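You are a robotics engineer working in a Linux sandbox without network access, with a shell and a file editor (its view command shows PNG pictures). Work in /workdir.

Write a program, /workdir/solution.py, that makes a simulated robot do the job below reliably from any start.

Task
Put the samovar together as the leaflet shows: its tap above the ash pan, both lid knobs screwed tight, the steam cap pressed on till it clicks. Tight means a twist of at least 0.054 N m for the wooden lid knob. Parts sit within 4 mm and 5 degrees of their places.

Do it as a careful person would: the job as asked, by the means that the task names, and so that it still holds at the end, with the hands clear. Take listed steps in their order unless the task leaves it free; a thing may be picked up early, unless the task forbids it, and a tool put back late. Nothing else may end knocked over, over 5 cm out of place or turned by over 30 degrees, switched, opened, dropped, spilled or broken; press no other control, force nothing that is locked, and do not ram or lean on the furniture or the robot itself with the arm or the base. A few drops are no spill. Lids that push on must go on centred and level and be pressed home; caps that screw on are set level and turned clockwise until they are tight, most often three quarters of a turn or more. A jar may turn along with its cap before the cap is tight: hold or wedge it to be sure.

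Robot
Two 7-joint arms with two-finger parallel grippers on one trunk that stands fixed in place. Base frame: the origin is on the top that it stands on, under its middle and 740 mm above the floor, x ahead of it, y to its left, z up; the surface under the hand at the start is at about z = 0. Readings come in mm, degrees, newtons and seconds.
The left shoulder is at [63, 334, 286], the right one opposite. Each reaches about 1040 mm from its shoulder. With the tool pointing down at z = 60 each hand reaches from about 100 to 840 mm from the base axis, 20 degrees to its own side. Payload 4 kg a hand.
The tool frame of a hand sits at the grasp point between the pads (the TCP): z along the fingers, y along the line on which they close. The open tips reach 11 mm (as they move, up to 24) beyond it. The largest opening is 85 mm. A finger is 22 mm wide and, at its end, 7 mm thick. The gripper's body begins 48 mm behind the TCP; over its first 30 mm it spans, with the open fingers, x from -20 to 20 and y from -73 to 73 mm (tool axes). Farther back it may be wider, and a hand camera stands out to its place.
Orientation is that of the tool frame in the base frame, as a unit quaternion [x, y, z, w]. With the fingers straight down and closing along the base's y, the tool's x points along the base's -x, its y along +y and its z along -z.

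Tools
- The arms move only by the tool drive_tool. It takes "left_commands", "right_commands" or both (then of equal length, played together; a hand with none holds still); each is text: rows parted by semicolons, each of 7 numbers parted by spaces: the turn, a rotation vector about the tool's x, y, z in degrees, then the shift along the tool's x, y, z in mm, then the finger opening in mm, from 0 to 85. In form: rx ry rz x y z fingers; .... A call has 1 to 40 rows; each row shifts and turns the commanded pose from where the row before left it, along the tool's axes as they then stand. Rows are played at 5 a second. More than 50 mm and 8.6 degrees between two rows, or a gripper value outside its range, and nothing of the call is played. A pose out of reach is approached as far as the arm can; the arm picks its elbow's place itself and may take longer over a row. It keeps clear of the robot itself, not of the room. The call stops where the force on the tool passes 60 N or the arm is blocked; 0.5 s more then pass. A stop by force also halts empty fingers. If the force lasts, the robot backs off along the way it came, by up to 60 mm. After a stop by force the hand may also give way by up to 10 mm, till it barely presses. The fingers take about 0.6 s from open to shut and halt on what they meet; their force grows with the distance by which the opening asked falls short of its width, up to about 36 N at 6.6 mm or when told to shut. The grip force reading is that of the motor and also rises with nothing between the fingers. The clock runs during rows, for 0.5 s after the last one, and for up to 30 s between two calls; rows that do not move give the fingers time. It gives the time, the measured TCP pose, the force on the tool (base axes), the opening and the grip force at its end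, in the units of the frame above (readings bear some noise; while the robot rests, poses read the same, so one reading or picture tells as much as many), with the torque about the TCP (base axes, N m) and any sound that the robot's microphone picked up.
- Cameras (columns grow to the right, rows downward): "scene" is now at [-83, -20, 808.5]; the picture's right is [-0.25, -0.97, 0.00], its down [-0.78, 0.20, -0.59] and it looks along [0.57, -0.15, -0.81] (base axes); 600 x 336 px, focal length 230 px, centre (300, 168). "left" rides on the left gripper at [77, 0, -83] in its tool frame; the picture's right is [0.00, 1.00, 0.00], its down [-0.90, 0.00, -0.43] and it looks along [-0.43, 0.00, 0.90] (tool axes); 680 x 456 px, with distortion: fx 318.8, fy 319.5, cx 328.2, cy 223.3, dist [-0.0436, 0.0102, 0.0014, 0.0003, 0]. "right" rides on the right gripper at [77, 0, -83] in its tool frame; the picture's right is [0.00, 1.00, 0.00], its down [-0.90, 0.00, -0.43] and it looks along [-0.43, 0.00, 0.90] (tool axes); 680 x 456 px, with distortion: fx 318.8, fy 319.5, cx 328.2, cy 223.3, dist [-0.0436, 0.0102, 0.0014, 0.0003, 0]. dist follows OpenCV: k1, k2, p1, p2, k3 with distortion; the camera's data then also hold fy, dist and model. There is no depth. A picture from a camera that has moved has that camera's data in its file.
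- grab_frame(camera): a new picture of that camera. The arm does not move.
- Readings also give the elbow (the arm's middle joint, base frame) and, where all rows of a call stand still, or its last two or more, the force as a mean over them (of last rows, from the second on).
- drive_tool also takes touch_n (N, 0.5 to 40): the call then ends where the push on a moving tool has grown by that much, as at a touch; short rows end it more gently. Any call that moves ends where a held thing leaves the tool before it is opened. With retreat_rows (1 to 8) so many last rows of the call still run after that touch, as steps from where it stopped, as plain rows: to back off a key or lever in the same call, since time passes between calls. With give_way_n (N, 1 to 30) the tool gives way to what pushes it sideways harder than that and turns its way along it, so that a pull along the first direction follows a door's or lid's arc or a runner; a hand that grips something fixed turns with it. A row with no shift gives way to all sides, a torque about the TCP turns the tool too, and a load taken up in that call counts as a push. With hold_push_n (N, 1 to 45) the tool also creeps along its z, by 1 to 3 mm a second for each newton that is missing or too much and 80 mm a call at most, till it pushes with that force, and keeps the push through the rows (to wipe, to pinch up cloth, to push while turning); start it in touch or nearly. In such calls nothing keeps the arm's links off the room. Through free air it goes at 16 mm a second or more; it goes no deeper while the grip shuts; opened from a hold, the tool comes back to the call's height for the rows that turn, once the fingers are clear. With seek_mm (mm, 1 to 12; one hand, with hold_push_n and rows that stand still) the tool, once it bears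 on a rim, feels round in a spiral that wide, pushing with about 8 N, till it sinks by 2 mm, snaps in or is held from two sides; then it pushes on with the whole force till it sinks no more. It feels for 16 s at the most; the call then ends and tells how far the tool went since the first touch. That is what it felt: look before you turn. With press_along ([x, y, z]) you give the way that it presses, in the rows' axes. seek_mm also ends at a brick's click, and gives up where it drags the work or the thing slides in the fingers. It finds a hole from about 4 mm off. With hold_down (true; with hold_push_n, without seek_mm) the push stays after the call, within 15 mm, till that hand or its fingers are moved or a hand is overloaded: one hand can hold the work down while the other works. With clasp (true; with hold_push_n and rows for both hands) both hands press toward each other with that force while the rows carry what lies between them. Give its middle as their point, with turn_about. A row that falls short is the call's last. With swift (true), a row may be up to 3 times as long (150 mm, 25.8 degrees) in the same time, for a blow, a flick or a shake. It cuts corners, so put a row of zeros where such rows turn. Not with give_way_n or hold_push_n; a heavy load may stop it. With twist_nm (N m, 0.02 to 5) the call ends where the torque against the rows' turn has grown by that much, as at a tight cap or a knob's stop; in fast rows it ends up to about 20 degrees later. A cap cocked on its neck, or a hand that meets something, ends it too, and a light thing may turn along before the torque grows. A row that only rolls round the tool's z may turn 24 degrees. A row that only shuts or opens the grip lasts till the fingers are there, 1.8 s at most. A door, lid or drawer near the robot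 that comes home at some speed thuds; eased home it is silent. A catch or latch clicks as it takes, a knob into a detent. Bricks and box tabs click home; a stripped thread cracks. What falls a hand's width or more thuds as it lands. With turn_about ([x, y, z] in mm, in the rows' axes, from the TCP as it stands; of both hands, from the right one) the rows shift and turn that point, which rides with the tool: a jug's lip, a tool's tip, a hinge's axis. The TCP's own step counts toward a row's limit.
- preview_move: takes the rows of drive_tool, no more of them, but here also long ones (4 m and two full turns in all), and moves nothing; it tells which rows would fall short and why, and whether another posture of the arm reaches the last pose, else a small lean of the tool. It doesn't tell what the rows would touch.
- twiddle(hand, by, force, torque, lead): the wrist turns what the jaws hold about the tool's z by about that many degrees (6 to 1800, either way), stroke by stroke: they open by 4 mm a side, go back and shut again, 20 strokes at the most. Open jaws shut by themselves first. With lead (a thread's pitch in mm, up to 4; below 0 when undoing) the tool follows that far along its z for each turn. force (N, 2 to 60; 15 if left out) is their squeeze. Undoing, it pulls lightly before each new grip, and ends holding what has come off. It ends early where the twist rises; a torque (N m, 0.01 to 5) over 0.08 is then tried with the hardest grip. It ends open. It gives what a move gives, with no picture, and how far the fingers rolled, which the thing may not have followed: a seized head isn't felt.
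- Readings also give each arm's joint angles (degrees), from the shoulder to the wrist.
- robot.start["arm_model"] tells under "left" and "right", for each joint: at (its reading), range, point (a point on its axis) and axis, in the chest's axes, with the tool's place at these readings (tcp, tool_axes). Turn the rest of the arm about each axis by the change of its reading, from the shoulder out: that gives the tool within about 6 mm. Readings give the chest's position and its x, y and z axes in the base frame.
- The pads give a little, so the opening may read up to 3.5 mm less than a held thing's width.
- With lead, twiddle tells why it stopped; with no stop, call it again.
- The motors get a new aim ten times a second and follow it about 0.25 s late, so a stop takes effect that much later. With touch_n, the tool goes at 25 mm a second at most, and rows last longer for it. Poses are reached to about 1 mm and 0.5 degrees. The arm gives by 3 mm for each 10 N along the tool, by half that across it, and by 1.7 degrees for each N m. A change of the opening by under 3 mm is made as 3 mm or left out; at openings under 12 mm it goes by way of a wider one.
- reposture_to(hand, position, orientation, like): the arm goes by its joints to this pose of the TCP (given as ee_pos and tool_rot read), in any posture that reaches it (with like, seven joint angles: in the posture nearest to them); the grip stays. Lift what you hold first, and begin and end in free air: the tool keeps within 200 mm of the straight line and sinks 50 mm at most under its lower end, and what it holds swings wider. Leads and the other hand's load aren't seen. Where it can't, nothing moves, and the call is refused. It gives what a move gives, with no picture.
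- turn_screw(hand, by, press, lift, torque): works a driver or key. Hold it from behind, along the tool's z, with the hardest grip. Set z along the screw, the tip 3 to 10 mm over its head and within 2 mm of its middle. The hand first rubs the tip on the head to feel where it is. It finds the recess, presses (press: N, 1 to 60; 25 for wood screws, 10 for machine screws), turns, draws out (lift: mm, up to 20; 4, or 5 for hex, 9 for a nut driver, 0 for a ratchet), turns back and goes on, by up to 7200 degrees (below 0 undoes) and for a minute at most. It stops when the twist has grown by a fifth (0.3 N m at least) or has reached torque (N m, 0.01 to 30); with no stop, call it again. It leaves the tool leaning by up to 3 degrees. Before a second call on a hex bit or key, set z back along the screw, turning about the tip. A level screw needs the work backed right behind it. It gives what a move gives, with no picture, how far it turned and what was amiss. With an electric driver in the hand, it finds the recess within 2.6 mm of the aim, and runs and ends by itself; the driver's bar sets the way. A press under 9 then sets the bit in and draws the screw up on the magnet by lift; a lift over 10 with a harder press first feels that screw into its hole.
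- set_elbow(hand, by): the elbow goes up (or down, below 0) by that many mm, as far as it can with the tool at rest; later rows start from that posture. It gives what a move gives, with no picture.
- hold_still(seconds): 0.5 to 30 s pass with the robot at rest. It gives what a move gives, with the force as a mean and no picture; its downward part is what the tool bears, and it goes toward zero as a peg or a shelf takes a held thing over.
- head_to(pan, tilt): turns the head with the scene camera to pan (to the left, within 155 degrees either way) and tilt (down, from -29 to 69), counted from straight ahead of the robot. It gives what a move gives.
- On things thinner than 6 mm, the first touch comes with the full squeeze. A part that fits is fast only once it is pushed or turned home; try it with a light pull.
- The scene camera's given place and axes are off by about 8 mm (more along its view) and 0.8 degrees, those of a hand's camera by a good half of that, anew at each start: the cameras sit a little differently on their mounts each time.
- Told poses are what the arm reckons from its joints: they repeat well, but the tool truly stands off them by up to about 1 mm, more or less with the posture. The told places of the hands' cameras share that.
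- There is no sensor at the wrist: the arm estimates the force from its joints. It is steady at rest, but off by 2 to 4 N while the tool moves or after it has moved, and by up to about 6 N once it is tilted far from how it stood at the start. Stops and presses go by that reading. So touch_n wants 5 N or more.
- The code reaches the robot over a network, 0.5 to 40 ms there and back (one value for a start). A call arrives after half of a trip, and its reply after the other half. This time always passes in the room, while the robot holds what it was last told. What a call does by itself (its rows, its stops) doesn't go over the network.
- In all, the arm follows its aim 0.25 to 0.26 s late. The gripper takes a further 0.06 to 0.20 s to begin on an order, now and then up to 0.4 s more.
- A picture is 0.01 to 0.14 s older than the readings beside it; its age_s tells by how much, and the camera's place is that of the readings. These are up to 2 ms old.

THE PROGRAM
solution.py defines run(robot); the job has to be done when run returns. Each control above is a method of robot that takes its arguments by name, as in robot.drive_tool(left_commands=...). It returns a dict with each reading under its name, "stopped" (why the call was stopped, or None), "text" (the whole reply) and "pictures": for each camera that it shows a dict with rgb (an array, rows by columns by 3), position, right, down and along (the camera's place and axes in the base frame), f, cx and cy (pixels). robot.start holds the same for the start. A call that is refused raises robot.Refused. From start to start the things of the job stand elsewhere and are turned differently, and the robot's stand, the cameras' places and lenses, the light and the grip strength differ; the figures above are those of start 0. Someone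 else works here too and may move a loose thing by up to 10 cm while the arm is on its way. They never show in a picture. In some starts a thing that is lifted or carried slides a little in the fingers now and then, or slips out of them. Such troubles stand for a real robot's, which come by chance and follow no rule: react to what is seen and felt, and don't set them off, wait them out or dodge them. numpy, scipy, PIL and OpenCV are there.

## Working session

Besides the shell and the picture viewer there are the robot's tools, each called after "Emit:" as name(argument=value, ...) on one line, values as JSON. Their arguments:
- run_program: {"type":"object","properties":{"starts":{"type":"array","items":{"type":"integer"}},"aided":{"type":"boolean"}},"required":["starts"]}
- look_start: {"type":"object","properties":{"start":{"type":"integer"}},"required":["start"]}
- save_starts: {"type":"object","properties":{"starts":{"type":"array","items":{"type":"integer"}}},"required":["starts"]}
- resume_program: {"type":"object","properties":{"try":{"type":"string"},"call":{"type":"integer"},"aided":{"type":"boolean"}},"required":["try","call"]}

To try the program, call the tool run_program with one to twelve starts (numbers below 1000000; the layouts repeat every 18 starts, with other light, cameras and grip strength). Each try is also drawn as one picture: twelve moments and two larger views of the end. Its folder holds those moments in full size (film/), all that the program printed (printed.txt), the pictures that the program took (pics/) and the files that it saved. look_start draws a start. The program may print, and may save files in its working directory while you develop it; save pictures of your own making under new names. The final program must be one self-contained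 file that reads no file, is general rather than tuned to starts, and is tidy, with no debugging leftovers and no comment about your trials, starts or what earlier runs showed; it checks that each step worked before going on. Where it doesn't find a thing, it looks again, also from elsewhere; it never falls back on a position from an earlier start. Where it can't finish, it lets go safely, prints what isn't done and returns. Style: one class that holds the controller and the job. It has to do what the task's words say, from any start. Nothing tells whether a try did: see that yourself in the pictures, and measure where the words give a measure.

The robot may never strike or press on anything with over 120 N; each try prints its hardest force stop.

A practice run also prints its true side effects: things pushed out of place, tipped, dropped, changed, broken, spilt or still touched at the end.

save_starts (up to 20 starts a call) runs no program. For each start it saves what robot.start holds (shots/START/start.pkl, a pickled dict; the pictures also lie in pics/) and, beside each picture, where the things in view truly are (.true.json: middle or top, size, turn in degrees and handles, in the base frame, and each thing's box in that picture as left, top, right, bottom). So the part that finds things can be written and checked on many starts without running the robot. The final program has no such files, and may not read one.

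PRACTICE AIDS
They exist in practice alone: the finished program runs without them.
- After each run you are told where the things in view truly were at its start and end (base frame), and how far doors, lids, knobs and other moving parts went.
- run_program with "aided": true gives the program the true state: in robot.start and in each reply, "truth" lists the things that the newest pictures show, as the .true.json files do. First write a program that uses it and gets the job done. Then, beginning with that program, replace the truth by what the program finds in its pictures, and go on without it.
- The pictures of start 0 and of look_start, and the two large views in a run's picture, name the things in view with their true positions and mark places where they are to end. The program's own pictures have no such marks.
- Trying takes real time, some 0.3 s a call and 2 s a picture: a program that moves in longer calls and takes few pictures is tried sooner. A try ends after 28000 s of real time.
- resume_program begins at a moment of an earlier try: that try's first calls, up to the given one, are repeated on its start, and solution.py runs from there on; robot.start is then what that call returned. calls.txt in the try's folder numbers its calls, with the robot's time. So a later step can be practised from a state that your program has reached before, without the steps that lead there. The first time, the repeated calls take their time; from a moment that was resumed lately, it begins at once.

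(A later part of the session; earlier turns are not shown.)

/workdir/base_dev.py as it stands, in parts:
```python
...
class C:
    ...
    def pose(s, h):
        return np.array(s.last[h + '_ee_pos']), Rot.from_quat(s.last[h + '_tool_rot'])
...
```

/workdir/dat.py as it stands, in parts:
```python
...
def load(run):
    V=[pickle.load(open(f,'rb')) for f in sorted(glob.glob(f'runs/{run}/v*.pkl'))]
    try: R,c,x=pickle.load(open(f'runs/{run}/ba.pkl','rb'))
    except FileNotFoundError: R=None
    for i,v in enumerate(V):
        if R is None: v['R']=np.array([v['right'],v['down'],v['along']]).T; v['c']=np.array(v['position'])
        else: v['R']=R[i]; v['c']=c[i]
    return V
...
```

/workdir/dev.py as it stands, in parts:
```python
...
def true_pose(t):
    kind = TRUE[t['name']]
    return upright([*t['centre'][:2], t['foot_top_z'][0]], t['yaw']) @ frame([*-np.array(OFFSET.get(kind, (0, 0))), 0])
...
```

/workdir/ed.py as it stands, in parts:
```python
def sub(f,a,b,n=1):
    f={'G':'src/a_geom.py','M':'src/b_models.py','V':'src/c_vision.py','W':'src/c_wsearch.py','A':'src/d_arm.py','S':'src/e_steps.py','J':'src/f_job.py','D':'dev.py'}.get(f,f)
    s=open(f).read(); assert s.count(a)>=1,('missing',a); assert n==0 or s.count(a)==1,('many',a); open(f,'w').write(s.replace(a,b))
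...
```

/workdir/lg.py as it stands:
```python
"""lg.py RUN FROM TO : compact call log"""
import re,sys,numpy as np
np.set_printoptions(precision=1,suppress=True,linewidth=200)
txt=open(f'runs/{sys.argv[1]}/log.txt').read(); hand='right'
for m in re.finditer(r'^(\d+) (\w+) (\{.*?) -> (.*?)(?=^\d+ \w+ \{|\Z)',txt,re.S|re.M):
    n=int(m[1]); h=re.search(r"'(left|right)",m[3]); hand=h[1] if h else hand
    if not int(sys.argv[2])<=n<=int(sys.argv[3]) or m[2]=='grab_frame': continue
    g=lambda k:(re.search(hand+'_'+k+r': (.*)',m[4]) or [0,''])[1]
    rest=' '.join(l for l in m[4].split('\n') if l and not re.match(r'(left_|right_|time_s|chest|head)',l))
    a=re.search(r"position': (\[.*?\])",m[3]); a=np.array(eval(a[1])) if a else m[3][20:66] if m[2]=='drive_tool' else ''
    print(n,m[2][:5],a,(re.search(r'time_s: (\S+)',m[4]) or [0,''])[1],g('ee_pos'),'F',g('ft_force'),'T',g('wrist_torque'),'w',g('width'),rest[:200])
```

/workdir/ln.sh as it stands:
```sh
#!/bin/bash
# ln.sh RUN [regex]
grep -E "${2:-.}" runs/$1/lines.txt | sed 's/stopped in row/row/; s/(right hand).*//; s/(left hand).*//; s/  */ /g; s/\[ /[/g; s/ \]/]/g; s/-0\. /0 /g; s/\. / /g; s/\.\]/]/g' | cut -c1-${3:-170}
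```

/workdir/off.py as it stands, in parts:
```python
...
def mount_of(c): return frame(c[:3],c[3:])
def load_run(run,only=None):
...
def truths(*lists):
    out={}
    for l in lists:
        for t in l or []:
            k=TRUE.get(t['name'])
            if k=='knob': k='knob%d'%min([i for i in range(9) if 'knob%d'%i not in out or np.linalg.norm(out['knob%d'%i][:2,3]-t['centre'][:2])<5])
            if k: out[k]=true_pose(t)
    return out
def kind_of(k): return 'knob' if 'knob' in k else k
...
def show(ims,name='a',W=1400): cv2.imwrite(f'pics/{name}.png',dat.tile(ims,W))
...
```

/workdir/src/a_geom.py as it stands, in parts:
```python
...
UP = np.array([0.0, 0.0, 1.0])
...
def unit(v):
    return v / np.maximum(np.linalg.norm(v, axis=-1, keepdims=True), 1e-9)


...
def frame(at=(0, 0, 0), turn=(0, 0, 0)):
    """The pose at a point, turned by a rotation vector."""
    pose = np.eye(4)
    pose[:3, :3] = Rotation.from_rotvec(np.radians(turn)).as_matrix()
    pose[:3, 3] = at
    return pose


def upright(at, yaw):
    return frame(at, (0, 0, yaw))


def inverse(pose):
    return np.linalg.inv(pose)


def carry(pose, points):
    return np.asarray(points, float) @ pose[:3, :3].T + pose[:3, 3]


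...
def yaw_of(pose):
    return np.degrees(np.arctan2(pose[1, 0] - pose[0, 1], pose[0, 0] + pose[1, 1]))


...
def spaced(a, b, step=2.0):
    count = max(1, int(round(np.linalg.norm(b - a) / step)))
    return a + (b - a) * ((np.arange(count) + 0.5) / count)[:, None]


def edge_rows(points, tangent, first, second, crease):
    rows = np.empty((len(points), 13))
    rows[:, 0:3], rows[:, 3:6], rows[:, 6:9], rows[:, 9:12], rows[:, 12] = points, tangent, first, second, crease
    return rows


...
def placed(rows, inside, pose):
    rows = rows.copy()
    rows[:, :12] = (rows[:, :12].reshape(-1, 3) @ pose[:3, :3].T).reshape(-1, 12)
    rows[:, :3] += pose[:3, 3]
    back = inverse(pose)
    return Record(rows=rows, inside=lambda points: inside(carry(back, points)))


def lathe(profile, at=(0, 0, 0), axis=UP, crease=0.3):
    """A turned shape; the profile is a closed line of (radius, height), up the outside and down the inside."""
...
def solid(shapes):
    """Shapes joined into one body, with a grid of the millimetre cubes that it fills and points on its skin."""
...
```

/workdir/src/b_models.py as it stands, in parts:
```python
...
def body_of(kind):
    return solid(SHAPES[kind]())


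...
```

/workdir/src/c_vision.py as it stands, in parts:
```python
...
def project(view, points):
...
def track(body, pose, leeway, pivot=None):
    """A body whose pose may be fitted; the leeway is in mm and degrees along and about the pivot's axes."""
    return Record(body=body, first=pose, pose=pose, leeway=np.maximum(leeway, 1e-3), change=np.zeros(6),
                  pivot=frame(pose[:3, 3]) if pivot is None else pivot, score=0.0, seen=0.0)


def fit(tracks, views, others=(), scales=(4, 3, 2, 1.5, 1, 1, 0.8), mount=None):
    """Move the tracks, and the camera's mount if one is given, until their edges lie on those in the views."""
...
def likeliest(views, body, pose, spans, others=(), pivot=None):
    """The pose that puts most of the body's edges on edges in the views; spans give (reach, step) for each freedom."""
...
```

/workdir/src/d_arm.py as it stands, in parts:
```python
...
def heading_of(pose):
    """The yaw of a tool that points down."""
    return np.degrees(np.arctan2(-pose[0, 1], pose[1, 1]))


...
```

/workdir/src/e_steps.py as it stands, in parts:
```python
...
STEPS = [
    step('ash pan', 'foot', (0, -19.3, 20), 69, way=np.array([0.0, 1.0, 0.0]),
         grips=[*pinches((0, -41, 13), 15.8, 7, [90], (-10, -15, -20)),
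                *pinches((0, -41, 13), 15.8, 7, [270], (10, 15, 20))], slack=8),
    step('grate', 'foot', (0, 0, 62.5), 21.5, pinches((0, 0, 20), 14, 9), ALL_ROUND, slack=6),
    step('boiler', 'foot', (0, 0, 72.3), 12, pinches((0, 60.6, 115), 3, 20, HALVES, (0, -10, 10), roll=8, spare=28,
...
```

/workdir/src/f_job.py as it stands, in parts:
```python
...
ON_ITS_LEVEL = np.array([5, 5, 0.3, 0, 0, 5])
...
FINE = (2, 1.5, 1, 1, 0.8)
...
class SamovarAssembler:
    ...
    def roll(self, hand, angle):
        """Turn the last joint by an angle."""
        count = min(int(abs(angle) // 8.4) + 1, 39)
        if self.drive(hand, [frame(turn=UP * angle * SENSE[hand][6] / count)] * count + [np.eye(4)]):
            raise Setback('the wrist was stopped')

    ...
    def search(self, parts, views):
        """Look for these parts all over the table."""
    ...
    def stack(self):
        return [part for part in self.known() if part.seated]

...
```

```bash
cd /workdir; python lg.py 016_start128 288 297 | cut -c50-150;  for s in 122 125 126 128 129; do echo "$s: "; ./ln.sh 016_start$s '( in |confirm|inspect).*(cap|knob)|screwed|confirm lid|bring lid' 125 | head -14; done
```

```text
.000;0. 451.9 [430.9, -219.3, 262.4] F [-0.5, -0.6, 2.3] T [0.08, -0.05, 0.07] w 15.6 right joints al
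 0.000; 453.4 [430.8, -219.1, 242.0] F [-1.1, 0.4, 0.9] T [-0.18, -0.17, 0.04] w 15.6 right joints al
0.000;0 454.3 [430.5, -219.2, 240.1] F [-0.3, 0.7, 0.9] T [-0.25, -0.03, 0.05] w 15.6 right joints al
0.000;0 456.1 [431.0, -218.9, 235.6] F [0.7, 1.3, 1.6] T [-0.32, 0.12, 0.07] w 14.7 right joints allo
.000;0. 457.4 [430.6, -219.2, 243.0] F [-1.0, -0.3, -0.2] T [-0.14, -0.14, 0.01] w 14.7 right joints 
.000;0. 458.4 [431.9, -219.2, 240.1] F [-2.0, -0.4, 2.0] T [-0.05, -0.29, 0.04] w 14.7 right joints a
0.000;0 459.9 [432.2, -219.2, 236.8] F [-2.4, -0.1, 3.4] T [-0.08, -0.28, 0.14] w 14.7 right joints a
122: 
182 confirm lid 0.60/265 [0.4 0.2 -0.8] y0.4 t0.7 err [0.1 -0.6 -0.5] -0.1 t0
195 bring lid 0.59/562 [0.1 0.8 -0.2] y-0.2 t0.0 err [0.2 0.2 0.1] -0.3 t0
220 in steam cap pecks 5 [0.9 0.1 0.6] F [0.1, -0.4, 2.3]
231 confirm steam cap 0.57/21 [-0.3 -0.1 0.1] y-0.1 t0.1 err [-0.8 0 -0.1] t0
246 bring lid 0.59/512 [1.3 -0.1 -0.2] y-0.9 t0.0 err [0.5 0.1 0.1] -0.2 t0
271 in left knob pecks 5 [-0.8 -1.2 -0.7] F [2.5, 0.1, 2.4]
309 screwed 17 strokes
312 confirm left knob 0.88/29 [-0.3 -0.6 -0.3] y0.4 t0.2 err [-0.1 -0.2 -0.5] t0
326 bring lid 0.44/309 [-0.1 -0.4 -0.2] y0.4 t0.0 err [0.5 -0.3 0.1] -0.1 t0
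341 in right knob pecks 3 [-1.1 -0.4 -0.6] F [2.0, 0.7, 0.9]
379 screwed 17 strokes
382 confirm right knob 0.75/30 [-1.2 -2.5 0.2] y-0.1 t0.2 err [0.6 0 0] t0
390 inspect right knob 0.76/95 [0.1 0.7 0.5] y0.2 t0.7 err [0.4 0.2 0.3] t0
401 screwed 2 strokes
125: 
191 confirm lid 0.61/272 [0.4 0.3 -0.6] y0.3 t0.2 err [-0.4 0.1 -0.2] -0.0 t0
204 bring lid 0.64/552 [0 0.4 -0.2] y0.2 t0.0 err [-0.4 0.5 0.2] 0.2 t0
214 in steam cap pecks 2 [-0.3 -1.2 1.6] F [-0.6, 0.4, 2.0]
225 confirm steam cap 0.44/22 [1.8 -1.6 -0.1] y0.1 t0.2 err [2.1 -0.9 -0.2] t0
233 inspect steam cap 0.48/71 [-0.2 -0.2 0.2] y-0.2 t1.3 err [0.1 0.5 1.6] t0
248 bring lid 0.67/501 [0.1 -0.8 -0.2] y0.4 t0.0 err [-0.3 -0.3 0.2] -0.4 t0
263 in left knob pecks 3 [-1.1 -1.6 -1.6] F [-1.2, -0.4, 0.1]
303 screwed 18 strokes
306 confirm left knob 0.75/29 [-0.5 1 0.1] y0.0 t0.1 err [-0.1 0 -0] t0
320 bring lid 0.50/303 [0.6 0.1 -0.1] y-2.1 t0.0 err [0.3 -0.2 0.3] -0.7 t0
355 in right knob pecks 7 [-0.6 -0.9 -1.2] F [-1.8, 0.3, 3.7]
393 screwed 17 strokes
396 confirm right knob 0.63/31 [-1.1 -1.7 0.1] y-0.2 t0.2 err [0.4 -0.3 -0] t0
404 inspect right knob 0.67/93 [0.3 0.3 -0.7] y-0.4 t1.1 err [0.4 0.2 0.7] t0
126: 
202 confirm lid 0.55/263 [-0.2 0.3 -0.2] y-0.1 t0.2 err [0.3 -0.6 0.1] -0.7 t0
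217 bring lid 0.56/534 [-0.5 0.3 0.1] y0.4 t0.0 err [-0.2 -0.3 0.5] -0.4 t0
242 in steam cap pecks 5 [-0.5 0.2 -0.1] F [0.2, -0.7, 2.2]
253 confirm steam cap 0.40/19 [-0.5 0.4 0.1] y-0.1 t0.2 err [-0.3 0 -0.1] t0
261 inspect steam cap 0.49/63 [-0.2 0.2 -0.5] y-0.2 t1.0 err [0 -0.1 0.9] t0
278 bring lid 0.61/508 [0.9 -0.2 0] y0.2 t0.0 err [0.7 -0.5 0.4] -0.2 t0
293 in left knob pecks 3 [-0.2 -0.5 -1] F [-1.2, 0.0, 1.8]
331 screwed 17 strokes
334 confirm left knob 0.52/31 [-1.1 -0.9 -0.1] y0.2 t0.2 err [0.9 -0.3 -0.2] t0
348 bring lid 0.48/265 [-0.3 -1.6 0] y-1.7 t0.0 err [0.4 -0.1 0.4] -0.4 t0
358 in right knob pecks 2 [-1.3 -0.6 -0.6] F [-1.3, 0.3, -0.1]
398 screwed 18 strokes
401 confirm right knob 0.57/31 [0.3 0.1 0.2] y0.2 t0.3 err [0.5 -1 0.1] t0
128: 
274 confirm lid 0.53/293 [0.3 0.5 -0.7] y0.6 t0.2 err [0 -0.8 -0.4] -0.3 t0
287 bring lid 0.57/583 [0.3 0 -0.2] y-0.2 t0.0 err [0.4 -0.8 0.1] -0.5 t0
338 in steam cap pecks 1 [0.1 -0.5 0.4] F [1.9, 0.9, 3.5]
354 bring lid 0.55/563 [-0.9 -0.3 -0.1] y-0.1 t0.0 err [-0.6 0 0.1] 0.4 t0
384 in steam cap pecks 6 [-1.1 -0.7 -0.6] F [0.4, -1.5, 3.9]
395 confirm steam cap 0.56/20 [-1.3 -0.5 0.1] y0.1 t0.0 err [-0.3 -0.7 -0.2] t0
409 bring lid 0.55/276 [-0.8 0.2 -0.2] y0.3 t0.0 err [-0.4 0.2 0] -0.2 t0
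414 in left knob pecks 1 [-0.1 0.1 -0.2] F [-0.2, 0.9, 5.3]
454 screwed 18 strokes
457 confirm left knob 0.75/30 [-0.1 -0.2 -0.1] y-0.2 t0.1 err [-0.9 -0.3 -0.4] t0
470 bring lid 0.57/489 [2.5 -0.3 -0.2] y-2.6 t0.0 err [0.1 -0.1 0] -0.3 t0
475 in right knob pecks 1 [0 0.3 1.8] F [1.0, 1.0, 2.5]
515 screwed 18 strokes
518 confirm right knob 0.62/29 [0.4 -0.8 -0.1] y-0.1 t0.1 err [-0.2 0.4 -0.3] t0
129: 
183 confirm lid 0.62/286 [0.9 -0.2 -0.4] y0.1 t0.3 err [0.2 0.1 -0.1] -0.6 t0
196 bring lid 0.65/596 [-0.4 0.4 -0.3] y0.4 t0.0 err [-0.2 0.5 -0.1] -0.3 t0
206 in steam cap pecks 2 [-1.5 1 0] F [0.3, 0.8, 1.1]
217 confirm steam cap 0.61/21 [-1.3 0.4 0] y0.1 t0.0 err [-0.4 0.3 -0.2] t0
232 bring lid 0.65/512 [-0.1 -0.3 -0.3] y-0.7 t0.0 err [0.7 0.2 -0] 0.0 t0
247 in left knob pecks 3 [-0.6 -0.7 -1.4] F [0.8, -0.1, 2.3]
287 screwed 18 strokes
290 confirm left knob 0.84/29 [-3.6 -1.1 -0.2] y-0.2 t0.1 err [-0.3 -0.7 -0.4] t0
298 inspect left knob 0.71/94 [-0.5 0 -0.1] y-0.4 t0.6 err [-0.2 0.3 1.1] t0
309 screwed 2 strokes
312 confirm left knob 0.86/29 [-3.1 -0.4 -0.2] y0.3 t0.1 err [0.2 -0.1 -0.5] t0
320 inspect left knob 0.71/97 [0 0.2 0.9] y0.8 t0.5 err [0.3 0.5 0.6] t0
331 screwed 2 strokes
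334 confirm left knob 0.87/29 [-3.2 -0.7 -0.2] y0.2 t0.2 err [0.1 -0.4 -0.4] t0
```

```bash
cd /workdir; python - <<'E'
import pickle
s=pickle.load(open('runs/016_start128/shots.pkl','rb'))
for t in s[-1]['truth']:
    if 'knob' in t['name'] or 'cap' in t['name']: print(t)
E
grep -E '^(447|449|451) ' -A24 runs/016_start128/log.txt | grep -vE '^left_|^chest|^head|elbow|joint' | cut -c1-260 | head -40; cat t12.py
```

```text
{'name': 'wooden lid knob', 'centre': [476.0, -260.0, 216.0], 'size': [21.0, 21.0, 26.0], 'yaw': 72.0, 'tilt': 0, 'foot_top_z': [203.0, 229.0]}
{'name': 'wooden lid knob', 'centre': [468.0, -167.0, 216.0], 'size': [21.0, 21.0, 26.0], 'yaw': 75.0, 'tilt': 0, 'foot_top_z': [203.0, 229.0]}
{'name': 'steam cap', 'centre': [428.0, -217.0, 212.0], 'size': [16.0, 16.0, 18.0], 'yaw': 73.0, 'tilt': 0, 'foot_top_z': [203.0, 221.0]}
447 twiddle {'hand': 'right', 'by': 90, 'force': 15, 'torque': 0.1, 'lead': 1.0} -> time_s: 745.5
right_ee_pos: [481.1, -259.3, 234.6]
right_tool_rot: [-0.46, 0.888, 0.002, 0.0]
right_ft_force: [0.1, 0.7, 1.1]
right_mean force: [0.04, 0.56, 1.01]
right_wrist_torque: [-0.09, -0.06, 0.04]
right_width: 30.4
right_grip_force: 0.1
fingers rolled: 90.0
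strokes: 2
448 drive_tool {'right_commands': '0.000 0.032 -8.157 0.068 -0.006 -0.009 28.800;0.000 0.032 -8.157 0.068 0.004 -0.009 28.800;0.000 0.032 -8.157 0.067 0.013 -0.009 28.800;0.000 0.032 -8.157 0.064 0.023 -0.009 28.800;0.000 0.032 -8.157 0.061 0.032 -0.009 28.800
--
449 twiddle {'hand': 'right', 'by': 90, 'force': 15, 'torque': 0.1, 'lead': 1.0} -> time_s: 759.3
right_ee_pos: [480.8, -259.8, 234.6]
right_tool_rot: [0.937, -0.349, -0.001, 0.004]
right_ft_force: [-0.5, 0.4, 2.0]
right_mean force: [-0.44, 0.39, 1.95]
right_wrist_torque: [-0.19, -0.13, -0.11]
right_width: 29.7
right_grip_force: 0.1
fingers rolled: 2.0
strokes: 2
stopped: the twist at the wrist rose to the torque asked for
--
451 twiddle {'hand': 'right', 'by': 90, 'force': 15, 'torque': 0.1, 'lead': 1.0} -> time_s: 771.4
right_ee_pos: [479.6, -260.4, 234.1]
right_tool_rot: [0.934, -0.358, -0.002, 0.001]
right_ft_force: [0.4, 2.0, 2.3]
right_mean force: [0.45, 1.85, 2.25]
right_wrist_torque: [-0.41, 0.1, 0.01]
right_width: 30.8
right_grip_force: 0.1
fingers rolled: 2.0
strokes: 2
stopped: the twist at the wrist rose to the torque asked for
"""relative bias of the bring measurement in old runs"""
from off import *
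import sys
def events(run):
    L=open(f'runs/{run}/lines.txt').read().split('\n')
    return [(int(l.split()[0]),re.match(r'\d+ bring (.*?) \d',l)[1]) for l in L if re.match(r'\d+ bring ',l)]
def collect(runs,held):
    out=[]
    for run in runs:
        sh=pickle.load(open(f'runs/{run}/shots.pkl','rb')); ns=[s['n'] for s in sh]
        for n,base in events(run):
            i=ns.index(n)
            if sh[i]['held']==held: V=load_run(run,ns[i-1:i+1]); out.append((run,base,list(V.values())))
    return out
def tp(v,kind,near):
    ts=[t for t in v.s['truth'] if TRUE.get(t['name'])==kind]
    return min((true_pose(t) for t in ts),key=lambda p:distance(p,near)) if ts else None
def evaluate(E,body=None,verbose=False):
    R=[]
    for run,base,vs in E:
        v=vs[-1]; s=v.s; hk=kind_of(s['held'])
        for w in vs: w.screens=w.screens[:1]+[(body_of(hk),w.tool@w.s['inhand'])]
        P=s['poses']; others=[(body_of(kind_of(k)),p) for k,p in P.items() if p is not None and k not in (base,s['held'])]
        f=fit([track(body or body_of(base),P[base],ON_ITS_LEVEL)],vs,others,(3,)+FINE); L=v.tool@s['inhand']; tb,tl=tp(v,base,P[base]),tp(v,hk,L)
        if tb is None or tl is None: continue
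        Rz=upright((0,0,0),heading_of(v.tool)+180)[:2,:2]
        R.append([*((f.pose-tb)[:2,3]@Rz),*((L-tl)[:2,3]@Rz),f.score])
        if verbose: print(run,v.n,np.array(R[-1]))
    R=np.array(R); D=R[:,:2]-R[:,2:4]; print(len(R),'base',R[:,:2].mean(0),'load',R[:,2:4].mean(0),'rel',D.mean(0),'sd',D.std(0),'score %.3f'%R[:,4].mean(),flush=True)
if __name__=='__main__':
    E=collect([r.split('/')[1] for r in sorted(glob.glob('runs/%s_*/shots.pkl'%sys.argv[1]))],sys.argv[2]); evaluate(E)
```

```bash
cd /workdir; grep -h 'EVENT twiddle' runs/016_*/lines.txt | cut -c1-5,60-100 | tr '\n' ' ' | cut -c1-900; echo; for p in 'ash pan' grate boiler 'flue pipe' lid 'steam cap' 'left knob' 'right knob' crown teapot; do echo -n "$p: "; python t12.py 016 "$p" 2>&1 | tail -1; done
```

```text
304 Eque asked for ['rolled: 63.0'] 306 Eque asked for ['rolled: 2.0'] 374 Eque asked for ['rolled: 63.0'] 376 Eque asked for ['rolled: 9.0'] 396 Eque asked for ['rolled: 2.0'] 398 Eque asked for ['rolled: 2.0'] 418 Eque asked for ['rolled: 2.0'] 420 Eque asked for ['rolled: 2.0'] 440 Eque asked for ['rolled: 2.0'] 442 Eque asked for ['rolled: 2.0'] 298 Eque asked for ['rolled: 11.0'] 300 Eque asked for ['rolled: 2.0'] 388 Eque asked for ['rolled: 63.0'] 390 Eque asked for ['rolled: 2.0'] 326 Eque asked for ['rolled: 63.0'] 328 Eque asked for ['rolled: 2.0'] 393 Eque asked for ['rolled: 2.0'] 395 Eque asked for ['rolled: 2.0'] 449 Eque asked for ['rolled: 2.0'] 451 Eque asked for ['rolled: 2.0'] 510 Eque asked for ['rolled: 3.0'] 512 Eque asked for ['rolled: 2.0'] 282 Eque asked for ['rolled: 2.0'] 284 Eque asked for ['rolled: 2.0'] 304 Eque asked for ['rolled: 2.0'] 306 Eque asked for [

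ash pan: 11 base [-0.53 -0.17] load [ 0.05 -0.49] rel [-0.59  0.32] sd [0.88 0.55] score 0.679
grate: 10 base [-0.18 -0.06] load [-0.7  -0.02] rel [ 0.52 -0.04] sd [0.6  0.74] score 0.558
boiler: 8 base [-0.23  0.1 ] load [ 0.37 -0.09] rel [-0.61  0.19] sd [0.42 0.75] score 0.652
flue pipe: 5 base [ 0.36 -0.1 ] load [-0.11 -0.01] rel [ 0.47 -0.08] sd [0.38 0.28] score 0.671
lid: 5 base [0.55 0.06] load [-0.42 -0.4 ] rel [0.98 0.47] sd [0.35 0.4 ] score 0.586
steam cap: 6 base [-0.17 -0.06] load [-0.72 -0.07] rel [0.54 0.01] sd [0.53 0.39] score 0.597
left knob: 5 base [-0.13 -0.35] load [-0.67 -0.15] rel [ 0.54 -0.2 ] sd [0.29 0.43] score 0.609
right knob: 4 base [-0.12 -0.48] load [-0.9  -0.21] rel [ 0.79 -0.27] sd [0.56 0.41] score 0.464
crown: 3 base [ 0.08 -0.9 ] load [-0.71 -0.63] rel [ 0.79 -0.26] sd [0.28 0.4 ] score 0.524
teapot: 4 base [-0.68  0.49] load [-0.78  0.56] rel [ 0.1  -0.07] sd [1.03 0.66] score 0.585
```

```bash
cd /workdir; python - <<'E'
import glob,re,numpy as np
for f in sorted(glob.glob('runs/016_start*/lines.txt')):
    print(f[9:17],[ (m[1][:6],int(m[2])) for m in re.finditer(r' in (.*?) pecks (\d+)',open(f).read()) if int(m[2])>1])
E
cat src/a_geom.py | sed -n 1,214p | grep -nE '^def |^[A-Z_]+ ?=|^class' 
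```

```text
start120 [('grate', 2)]
start121 [('ash pa', 3)]
start122 [('steam ', 5), ('left k', 5), ('right ', 3)]
start123 []
start124 []
start125 [('steam ', 2), ('left k', 3), ('right ', 7)]
start126 [('steam ', 5), ('left k', 3), ('right ', 2)]
start127 []
start128 [('steam ', 6)]
start129 [('steam ', 2), ('left k', 3)]
start130 []
start131 []
13:UP = np.array([0.0, 0.0, 1.0])
18:def unit(v):
22:def wrap(angle, period=360):
26:def frame(at=(0, 0, 0), turn=(0, 0, 0)):
34:def upright(at, yaw):
38:def inverse(pose):
42:def carry(pose, points):
46:def turn_of(pose):
50:def yaw_of(pose):
54:def tilt_of(pose):
58:def moved(pose, shift=(0, 0, 0), turn=(0, 0, 0)):
65:def raised(pose, height):
69:def turned_by(pose, yaw):
74:def distance(a, b):
78:def aimed(at, axis):
90:def spaced(a, b, step=2.0):
95:def edge_rows(points, tangent, first, second, crease):
101:def area_test(outline):
111:def placed(rows, inside, pose):
119:def lathe(profile, at=(0, 0, 0), axis=UP, crease=0.3):
143:def prism(outline, low, high, pose=np.eye(4), crease=0.3):
158:def block(xs, ys, zs, crease=0.3):
163:def rod(*knots):
174:def thinned(points, spacing):
179:def solid(shapes):
198:def blocked(body, pose, points, eye):
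```

```bash
cd /workdir; cat > t15.py <<'E'
"""t15.py BATCH: where the pecks of cap and knobs failed and worked, in the tool's heading frame"""
from off import *
import sys
for run in sorted(r.split('/')[1] for r in glob.glob('runs/%s_*/shots.pkl'%sys.argv[1])):
    sh=pickle.load(open(f'runs/{run}/shots.pkl','rb')); L=open(f'runs/{run}/lines.txt').read().split('\n')
    for st in STEPS:
        if st.name not in sys.argv[2:]: continue
        stops=[int(l.split()[0]) for l in L if ' load '+st.name in l and ' stop ' in l]; ins=[int(l.split()[0]) for l in L if ' in '+st.name in l]
        out=[]
        for s in sh:
            if s['n'] in stops:
                b=s['poses'][st.base]; seat=carry(upright(b[:3,3],yaw_of(b)),st.seat); P=s['tool']@s['inhand']; Rz=upright((0,0,0),heading_of(s['tool'])+180)[:3,:3]
                e=(P[:3,3]-seat)@Rz; out.append('%s%.1f,%.1f,%.1f'%('*'*(s['n'] in ins),*e)); h=heading_of(s['tool'])
        if out: print(run[-3:],st.name[:6],'h%.0f'%h,' | '.join(out))
E
python t15.py 016 'steam cap' 'left knob' 'right knob'; sed -n 1,85p src/d_arm.py | grep -A8 -E 'def (heading_of|pointing_down)'
```

```text
122 steam  h173 -0.1,-0.6,5.8 | -0.2,-0.9,5.3 | -0.6,-0.8,5.4 | -1.2,-0.0,6.5 | *0.9,0.2,2.8
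122 left k h-96 0.0,0.0,7.7 | 1.0,-0.6,8.7 | -0.2,-1.1,9.0 | -1.2,-0.1,7.8 | *-1.2,0.7,3.5
122 right  h-96 0.1,-0.2,7.4 | -0.3,-0.8,8.0 | *-0.5,1.0,3.6
125 steam  h147 0.0,-0.0,4.7 | *0.4,-1.2,3.8
125 left k h-122 -0.1,-0.1,7.3 | -0.8,-0.5,7.2 | *-0.8,0.2,3.5
125 right  h-123 0.1,-0.1,6.8 | 0.8,-1.1,7.8 | 1.3,0.2,8.2 | -0.6,-0.8,7.1 | 1.0,-1.4,8.1 | 0.1,0.3,6.7
126 steam  h148 0.1,-0.0,4.7 | 0.9,0.0,5.6 | 0.7,-1.1,5.9 | -0.0,-1.0,5.7 | *-0.5,-0.1,2.1
126 left k h-121 0.2,0.1,7.1 | 0.7,0.4,7.8 | *-0.6,-0.1,3.2
126 right  h-122 -0.4,0.1,7.5 | *-1.2,0.8,3.6
128 steam  h-171 0.4,0.2,4.9 | 1.5,-0.3,6.1 | 0.4,0.9,5.5 | 2.5,-0.1,6.8 | 0.6,-0.4,5.6 | 0.1,1.6,6.5 | -0.2,0.4,5.1 | -0.7,0.2,4.9 | *335.1,145.8,-194.4 | 0.3,-0.2,5.3 | 1.1,-0.4,6.3 | 0.4,-0.8,5.9 | 0.6,1.1,6.2 | 2.5,-0.5,7.3 | *-1.2,-0.5,1.6
128 left k h99 *-0.1,-0.0,4.0
128 right  h99 *-0.3,0.0,6.0
129 steam  h-175 -0.1,0.5,5.2 | *-1.4,1.1,2.2
129 left k h-86 -0.5,0.0,6.8 | -1.1,-0.0,7.1 | *-0.7,0.6,2.8
def pointing_down(at, yaw, lean=0.0, roll=0.0):
    """A tool pose with the fingers down, leant about their closing line and rolled across it."""
    return upright(at, yaw) @ frame(turn=(roll, 0, 0)) @ frame(turn=(0, 180 + lean, 0))


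def heading_of(pose):
    """The yaw of a tool that points down."""
    return np.degrees(np.arctan2(-pose[0, 1], pose[1, 1]))


def joint_angles(hand, pose):
    """The angles that reach the pose with the elbow high, and their least distance from a limit."""
    shoulder, wrist = SHOULDER[hand], carry(pose, -WRIST_TO_TCP * UP)
    span = np.linalg.norm(wrist - shoulder)
```

```bash
cd /workdir; cat > t16.py <<'E'
"""height of each part as the near views see it (hover + grip), with the survey's mount"""
from off import *
import sys
out={}
for run in sorted(r.split('/')[1] for r in glob.glob('runs/01[56]_*/lines.txt')):
    try: sh=pickle.load(open(f'runs/{run}/shots.pkl','rb'))
    except Exception: continue
    L=open(f'runs/{run}/lines.txt').read().split('\n'); row=[]
    for l,m in zip(L,L[1:]):
        a=re.match(r'(\d+) take (.*?) \d',l)
        if not a or ' grip ' not in m: continue
        name=a[2]; ns=[int(a[1]),int(m.split()[0])]
        V=list(load_run(run,ns).values())
        if len(V)<2 or V[0].hand!='right': continue
        P=V[1].s['poses']; b=body_of(kind_of(name)); others=[(body_of(kind_of(k)),p) for k,p in P.items() if p is not None and k!=name]
        f=fit([track(b,P[name],[3,3,3,.01,.01,3])],V,others,(3,)+FINE+(1,.8))
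        d=(f.pose-P[name])[:3,3]@upright((0,0,0),heading_of(V[0].tool)+180)[:3,:3]
        row.append('%s %.1f'%(name[:3],d[2])); out.setdefault(kind_of(name),[]).append([*d,f.score])
    print(run[-3:],', '.join(row),flush=True)
for k,v in out.items(): print(k,len(v),np.mean(v,0),np.std(v,0))
E
python t16.py
```

```text
101 ash 0.4, gra -0.4, gra -0.1, gra 0.0
102 ash 0.1, gra -0.7, gra -0.5
104 ash 0.5, gra -0.3, gra -0.5, gra -0.2, gra -0.3, gra 0.4
107 ash -0.1, gra -0.5, gra -0.0, gra 0.1, gra 0.0, gra -0.7, gra -0.1, gra -0.4
108 ash 0.5, gra -0.6, gra -3.1
109 ash 0.2, ash 0.2
113 
120 ash 0.5, gra -0.4, boi 0.0, tap 0.4
121 ash 0.1, gra -0.2, boi -0.3, tap 0.7
122 ash 0.0, gra -1.1, boi -0.4, tap -1.3, flu -1.1, lid -0.2, ste -0.2, lef 0.1, rig -0.2
123 ash -0.1, gra -0.4, boi -0.1, tap -0.0
124 ash 0.2
125 ash 0.4, gra -0.3, boi 0.2, tap 0.9, flu -1.4, lid 0.3, ste 0.2, lef 0.2, rig 0.5, cro 0.3, tea 0.4
126 ash 0.3, gra 0.6, boi 0.3, tap 1.0, flu -0.2, lid 0.8, lef 1.3, rig 1.0, cro 0.5, tea 1.6, tea -0.8, str 1.2, tea 0.8
127 ash 0.2
128 ash 0.2, gra 0.1, gra -0.2, gra -0.5, boi 0.1, tap -0.4, flu -0.6, lid 0.5, lid 0.5, lid 0.3, ste -0.6, ste -0.4, lef 1.6, rig 1.4, cro 0.5, tea 0.0, str 0.3, tea 0.1
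129 ash 0.1, gra -0.8, boi -0.1, tap 0.0, flu -1.3, lid -0.1, ste 1.4, lef 0.3
130 ash 0.5, gra -0.4, gra 0.1
131 ash -0.6
ash pan 19 [ 0.18 -0.07  0.2   0.7 ] [0.2  0.11 0.27 0.03]
grate 31 [-0.27 -0.06 -0.37  0.53] [0.22 0.17 0.6  0.05]
boiler 8 [ 0.02 -0.02 -0.04  0.54] [0.08 0.18 0.22 0.01]
tap plug 8 [ 0.13 -0.11  0.18  0.55] [0.34 0.17 0.72 0.03]
flue pipe 5 [-0.45 -0.1  -0.92  0.63] [0.21 0.08 0.47 0.03]
lid 7 [-0.01 -0.16  0.28  0.62] [0.19 0.21 0.31 0.03]
steam cap 5 [ 0.07 -0.01  0.07  0.68] [0.42 0.04 0.72 0.04]
knob 9 [ 0.16 -0.02  0.69  0.58] [0.28 0.05 0.64 0.07]
crown 3 [ 0.1  -0.14  0.43  0.58] [0.26 0.08 0.08 0.03]
teapot 4 [ 0.16 -0.06  0.31  0.61] [0.18 0.05 0.89 0.07]
strainer 2 [ 0.48 -0.02  0.75  0.46] [0.25 0.15 0.42 0.03]
teapot lid 2 [ 0.14 -0.08  0.46  0.69] [0.15 0.   0.32 0.02]
```

```bash
cd /workdir; cat > t17.py <<'E'
"""true against half-turned fits in the survey views"""
from off import *
for run in sorted(r.split('/')[1] for r in glob.glob('runs/016_*/lines.txt')):
    sh=pickle.load(open(f'runs/{run}/shots.pkl','rb')); k=next(i for i,s in enumerate(sh) if s['poses']['foot'] is not None and s['poses']['teapot lid'] is not None); P=sh[k]['poses']
    T=truths(*[s['truth'] for s in sh[:k]]); V=list(load_run(run,[s['n'] for s in sh[:k]]).values())
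    M={'left':None,'right':None}
    m=eval(re.search(r'mounts (\{.*\})',open(f'runs/{run}/lines.txt').read())[1])
    for v in V: v.pose=v.told@mount_of(np.array(m[v.hand]))
    row=[]
    for name in ('boiler','ash pan','teapot'):
        others=[(body_of(kind_of(k)),p) for k,p in P.items() if p is not None and k!=name]
        near=[v for v in V if np.linalg.norm((v.pose-T[name])[:2,3])<330]
        mid=frame((0,10,0)) if name=='ash pan' else np.eye(4)
        r=[fit([track(body_of(name),T[name]@mid@frame(turn=(0,0,a))@inverse(mid),ON_ITS_LEVEL)],near,others,(3,*FINE[:4])) for a in (0,180)]
        row.append('%s %.3f/%d %.3f/%d'%(name[:3],r[0].score,r[0].seen,r[1].score,r[1].seen))
    print(run[-3:],' | '.join(row),flush=True)
E
python t17.py
```

```text
120 boi 0.685/3060 0.628/2969 | ash 0.759/832 0.473/942 | tea 0.798/1861 0.672/1875
121 boi 0.732/3068 0.661/3003 | ash 0.720/779 0.468/915 | tea 0.795/1880 0.663/1884
122 boi 0.705/3047 0.640/2962 | ash 0.725/755 0.464/858 | tea 0.717/1834 0.622/1815
123 boi 0.709/3007 0.639/2930 | ash 0.702/800 0.460/934 | tea 0.760/1884 0.645/1874
124 boi 0.687/3036 0.619/2954 | ash 0.729/762 0.469/895 | tea 0.750/1910 0.627/1905
125 boi 0.717/3071 0.650/2996 | ash 0.664/769 0.427/908 | tea 0.802/1867 0.669/1867
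126 boi 0.663/3026 0.599/2955 | ash 0.603/767 0.430/896 | tea 0.715/1775 0.600/1769
127 boi 0.727/3042 0.657/2929 | ash 0.755/805 0.498/924 | tea 0.772/1867 0.647/1889
128 boi 0.662/3030 0.598/2932 | ash 0.652/783 0.401/873 | tea 0.759/1885 0.635/1888
129 boi 0.678/3049 0.616/2980 | ash 0.604/736 0.442/877 | tea 0.719/1875 0.638/1905
130 boi 0.674/3037 0.612/2976 | ash 0.610/748 0.413/871 | tea 0.804/1876 0.678/1887
131 boi 0.685/2048 0.666/1846 | ash 0.740/1204 0.480/1232 | tea 0.690/1882 0.560/1864
```

```bash
cd /workdir; python - <<'E'
from off import *
ims=[]
for run,ns in (('016_start120',(73,96,100,104)),('016_start130',(107,111,115,119))):
    V=load_run(run,ns)
    for n,v in V.items():
        t=[t for t in v.s['truth'] if t['name']=='fire grate'][0]; P=true_pose(t); print(n,t['yaw'],t['centre'],t['size'])
        px=project(v,carry(P,body_of('grate').rows[:,:3])); lo=px.min(0)-15; hi=px.max(0)+15; k=340/(hi-lo).max()
        ims.append(cv2.warpAffine(v.rgb[...,::-1].copy(),np.array([[-k,0,hi[0]*k],[0,-k,hi[1]*k]]),tuple(((hi-lo)*k).astype(int).tolist()),flags=cv2.INTER_CUBIC))
# top view of the slots
V=load_run('016_start130',[74]); 
for n,v in V.items():
    t=[t for t in v.s['truth'] if t['name']=='fire grate'][0]; P=v.s['poses']['grate']; P=upright(P[:3,3],t['yaw']); print(t['yaw'])
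    g=np.stack(np.meshgrid(np.linspace(-40,40,400),np.linspace(40,-40,400),[5.]),-1)[:,:,0]; px=project(v,carry(P,g)).astype(np.float32)
    ims.append(cv2.convertScaleAbs(cv2.remap(v.rgb[...,::-1].copy(),px,None,cv2.INTER_CUBIC),alpha=2))
show(ims)
E
sed -n 88,214p src/a_geom.py
```

```text
73 93.0 [615.0, -440.0, 22.0] [73.0, 73.0, 27.0]
96 143.0 [492.0, -167.0, 76.0] [73.0, 73.0, 27.0]
100 143.0 [492.0, -167.0, 76.0] [73.0, 73.0, 27.0]
104 143.0 [492.0, -167.0, 76.0] [73.0, 73.0, 27.0]
107 108.0 [502.0, -196.0, 76.0] [73.0, 73.0, 27.0]
111 108.0 [502.0, -196.0, 76.0] [73.0, 73.0, 27.0]
115 108.0 [502.0, -196.0, 76.0] [73.0, 73.0, 27.0]
119 108.0 [502.0, -196.0, 76.0] [73.0, 73.0, 27.0]
# and how plainly the edge shows when it is no outline) and can tell which points lie inside it.

def spaced(a, b, step=2.0):
    count = max(1, int(round(np.linalg.norm(b - a) / step)))
    return a + (b - a) * ((np.arange(count) + 0.5) / count)[:, None]


def edge_rows(points, tangent, first, second, crease):
    rows = np.empty((len(points), 13))
    rows[:, 0:3], rows[:, 3:6], rows[:, 6:9], rows[:, 9:12], rows[:, 12] = points, tangent, first, second, crease
    return rows


def area_test(outline):
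    """A test for points lying within a plane outline."""
    low = outline.min(0) - 1
    size = ((outline.max(0) + 1 - low) * 4).astype(int)
    mask = np.zeros(size[::-1] + 1, np.uint8)
    cv2.fillPoly(mask, [np.round((outline - low) * 4).astype(np.int32)], 1)
    return lambda u, v: mask[np.clip(np.round((v - low[1]) * 4), 0, size[1]).astype(int),
                             np.clip(np.round((u - low[0]) * 4), 0, size[0]).astype(int)] > 0


def placed(rows, inside, pose):
    rows = rows.copy()
    rows[:, :12] = (rows[:, :12].reshape(-1, 3) @ pose[:3, :3].T).reshape(-1, 12)
    rows[:, :3] += pose[:3, 3]
    back = inverse(pose)
    return Record(rows=rows, inside=lambda points: inside(carry(back, points)))


def lathe(profile, at=(0, 0, 0), axis=UP, crease=0.3):
    """A turned shape; the profile is a closed line of (radius, height), up the outside and down the inside."""
    profile = np.array(profile, float)
    following = np.roll(profile, -1, axis=0)
    ways = unit(following - profile)
    count = 8 * int(np.clip(profile[:, 0].max() / 3, 3, 16))
    angles = np.arange(count) * 2 * np.pi / count

    def around(radial, height, offset=0.0):
        return np.c_[radial * np.cos(angles + offset), radial * np.sin(angles + offset), np.full(count, height)]

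    rows, half = [], np.pi / count
    for start, end, way, before in zip(profile, following, ways, np.roll(ways, 1, axis=0)):
        normal, earlier = (way[1], -way[0]), (before[1], -before[0])
        if start[0] > 0:
            rows.append(edge_rows(around(*start), around(1, 0, np.pi / 2), around(*earlier), around(*normal),
                                  crease * (way @ before < 0.8)))
        if abs(way[1]) > 0.2 and start[0] + end[0] > 0:
            rows += [edge_rows(around(*point), around(*way), around(*normal, -half), around(*normal, half), 0)
                     for point in spaced(start, end)]
    within = area_test(profile)
    return placed(np.vstack(rows), lambda p: within(np.hypot(p[:, 0], p[:, 1]), p[:, 2]), aimed(at, axis))


def prism(outline, low, high, pose=np.eye(4), crease=0.3):
    """An anticlockwise outline in x and y, drawn out from one height to another."""
    outline = np.array(outline, float)
    corners = np.c_[outline, np.zeros(len(outline))]
    following = np.roll(corners, -1, axis=0)
    normals = np.cross(unit(following - corners), UP)
    rows = []
    for start, end, normal, earlier in zip(corners, following, normals, np.roll(normals, 1, axis=0)):
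        rows.append(edge_rows(spaced(start + UP * low, start + UP * high), UP, earlier, normal, crease))
        for height, face in ((low, -UP), (high, UP)):
            rows.append(edge_rows(spaced(start, end) + UP * height, unit(end - start), normal, face, crease))
    within = area_test(outline)
    return placed(np.vstack(rows), lambda p: within(p[:, 0], p[:, 1]) & (p[:, 2] >= low) & (p[:, 2] <= high), pose)


def block(xs, ys, zs, crease=0.3):
    (left, right), (front, back) = sorted(xs), sorted(ys)
    return prism([(left, front), (right, front), (right, back), (left, back)], *zs, crease=crease)


def rod(*knots):
    """A bent round bar through knots of (x, y, z, radius)."""
    knots, pieces = np.array(knots, float), []
    for a, b in zip(knots, knots[1:]):
        length = np.linalg.norm(b[:3] - a[:3])
        piece = lathe([(0, 0), (a[3], 0), (b[3], length), (0, length)], a[:3], b[:3] - a[:3], crease=0)
        piece.rows = piece.rows[np.abs(piece.rows[:, 3:6] @ unit(b[:3] - a[:3])) > 0.5]
        pieces.append(piece)
    return pieces


def thinned(points, spacing):
    cells = (points // spacing).astype(int) @ [1, 1000, 1000000]
    return points[np.unique(cells, return_index=True)[1]]


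def solid(shapes):
    """Shapes joined into one body, with a grid of the millimetre cubes that it fills and points on its skin."""
    rows = np.vstack([shape.rows for shape in shapes])
    owner = np.repeat(np.arange(len(shapes)), [len(shape.rows) for shape in shapes])
    beside = 0.7 * (rows[:, 6:9] - rows[:, 9:12])
    seam = np.any([(owner != number) & (shape.inside(rows[:, :3] + beside) | shape.inside(rows[:, :3] - beside))
                   for number, shape in enumerate(shapes)], axis=0)
    low = np.floor(rows[:, :3].min(0)) - 2
    filled = np.zeros((rows[:, :3].max(0) - low + 4).astype(int), bool)
    for shape in shapes:
        a = np.maximum((shape.rows[:, :3].min(0) - low - 1).astype(int), 1)
        b = np.minimum((shape.rows[:, :3].max(0) - low + 2).astype(int), np.array(filled.shape) - 1)
        for level in range(a[2], b[2]):
            cells = np.mgrid[a[0]:b[0], a[1]:b[1], level:level + 1].reshape(3, -1).T
            filled[a[0]:b[0], a[1]:b[1], level] |= shape.inside(cells + low + 0.5).reshape((b - a)[:2])
    skin = np.argwhere(filled & ~binary_erosion(filled)) + low + 0.5
    return Record(rows=rows, seam=seam, low=low, filled=filled, skin=thinned(skin, 3), rough=thinned(skin, 12))


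def blocked(body, pose, points, eye):
    """Which of the points the body hides from the eye."""
    back = inverse(pose)
    start = carry(back, points) - body.low
    way = unit(carry(back, eye) - body.low - start) + 1e-9
    size = np.array(body.filled.shape)
    a, b = -start / way, (size - start) / way
    enter = np.maximum(np.minimum(a, b).max(1), 0)
    leave = np.minimum(np.maximum(a, b).min(1), np.linalg.norm(points - eye, axis=1) - 25)
    hidden = leave > enter
    if hidden.any():
        steps = np.arange(0, (leave - enter)[hidden].max(), 1.0)
        along = np.minimum(enter[hidden, None] + steps, leave[hidden, None]).astype(np.float32)
        cells = [np.clip(start[hidden, i, None] + along * way[hidden, i, None], 0, size[i] - 1).astype(np.int16)
                 for i in range(3)]
        hidden[hidden] = body.filled[tuple(cells)].any(1)
    return hidden
```

View /workdir/pics/a.png

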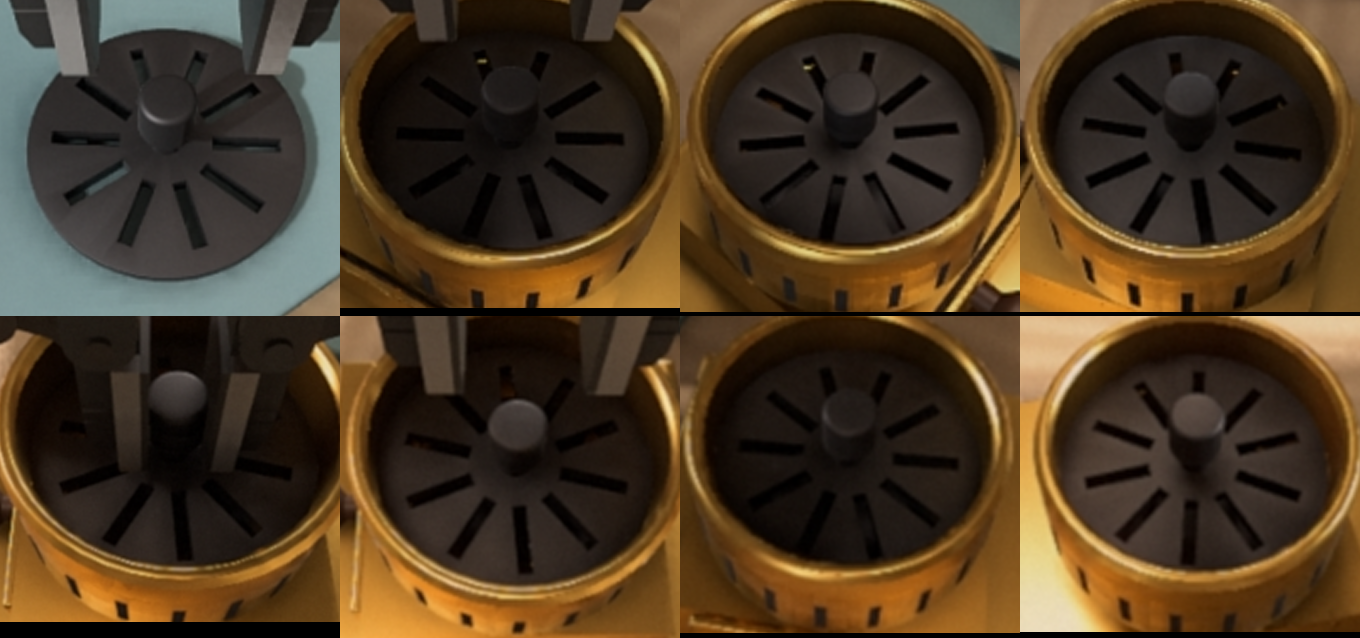

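```bash
cd /workdir; cat ed.py | head -30; python - <<'E'
from ed import *
sub('G','''def rod(*knots):''','''def marking(outline, pose):
    """A figure drawn on a level face, which lies at the given pose."""
    corners = np.c_[outline, np.full(len(outline), 0.2)]
    rows = [edge_rows(spaced(a, b), unit(b - a), UP, UP, 0.9) for a, b in zip(corners, np.roll(corners, -1, axis=0))]
    return placed(np.vstack(rows), lambda points: np.zeros(len(points), bool), pose)


def rod(*knots):''')
E
cat > t18.py <<'E'
from off import *
def grate(r0,r1,h,crease=0.3):
    return solid([lathe([(0, 0), (36.3, 0), (36.3, 5), (3.8, 5), (3.8, 11.2), (7, 14.4), (7, 26), (6, 27), (0, 27)]),*[marking([(r0,-h),(r1,-h),(r1,h),(r0,h)],upright((0,0,5),a)) for a in range(0,360,36)]])
D=[]
for run in sorted(r.split('/')[1] for r in glob.glob('runs/016_*/lines.txt')):
    L=open(f'runs/{run}/lines.txt').read().split('\n')
    for l,m in zip(L,L[1:]):
        a=re.match(r'(\d+) take grate',l)
        if a and ' grip ' in m:
            V=list(load_run(run,[int(a[1]),int(m.split()[0])]).values()); t=[t for t in V[0].s['truth'] if t['name']=='fire grate'][0]
            P=upright(V[1].s['poses']['grate'][:3,3],t['yaw']); Q=likeliest(V,grate(12.5,30,2),P,dict(yaw=(18,1.5))); print(run,t['yaw'],yaw_of(inverse(P)@Q).round(1)); D.append((V,Q)); break
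def sc(p):
    b=grate(*p); r=[fit([track(b,Q,[2,2,2,.1,.1,3])],V,(),FINE) for V,Q in D[:6]]; return np.mean([f.score for f in r]),np.mean([f.pose[2,3] for f in r])
p=np.array([12.5,30,2.]); best=sc(p); print(best)
for step in (1,.4):
    for i in range(3):
        for sg in (1,-1):
            while True:
                q=p.copy(); q[i]+=sg*step*(.3 if i==2 else 1); s=sc(q)
                if s[0]>best[0]: p,best=q,s
                else: break
    print(p,best)
E
python t18.py
```

```text
def sub(f,a,b,n=1):
    f={'G':'src/a_geom.py','M':'src/b_models.py','V':'src/c_vision.py','W':'src/c_wsearch.py','A':'src/d_arm.py','S':'src/e_steps.py','J':'src/f_job.py','D':'dev.py'}.get(f,f)
    s=open(f).read(); assert s.count(a)>=1,('missing',a); assert n==0 or s.count(a)==1,('many',a); open(f,'w').write(s.replace(a,b))
def method(name,new,f='src/f_job.py'):
    """replace a whole method (or function) by name"""
    import re
    s=open(f).read(); m=re.search(r'^( *)def %s\(.*?\n(?=\n*(?:\1(?:def |# -|@)|def |class |# -|[A-Z_]+ = )|\Z)'%name,s,re.S|re.M); assert m,name
    open(f,'w').write(s[:m.start()]+new.lstrip('\n')+s[m.end():])
016_start120 93.0 0.0
016_start121 91.0 0.0
016_start122 89.0 -1.5
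016_start123 91.0 0.0
016_start125 90.0 0.0
016_start126 89.0 0.0
016_start128 90.0 0.0
016_start129 88.0 0.0
016_start130 87.0 -0.0
016_start131 46.0 0.0
(np.float64(0.5165102156196996), np.float64(7.674022716042141))
[12.5 30.   2. ] (np.float64(0.5165102156196996), np.float64(7.674022716042141))
[12.1  30.    1.88] (np.float64(0.5217305551297565), np.float64(7.694472439039715))
```

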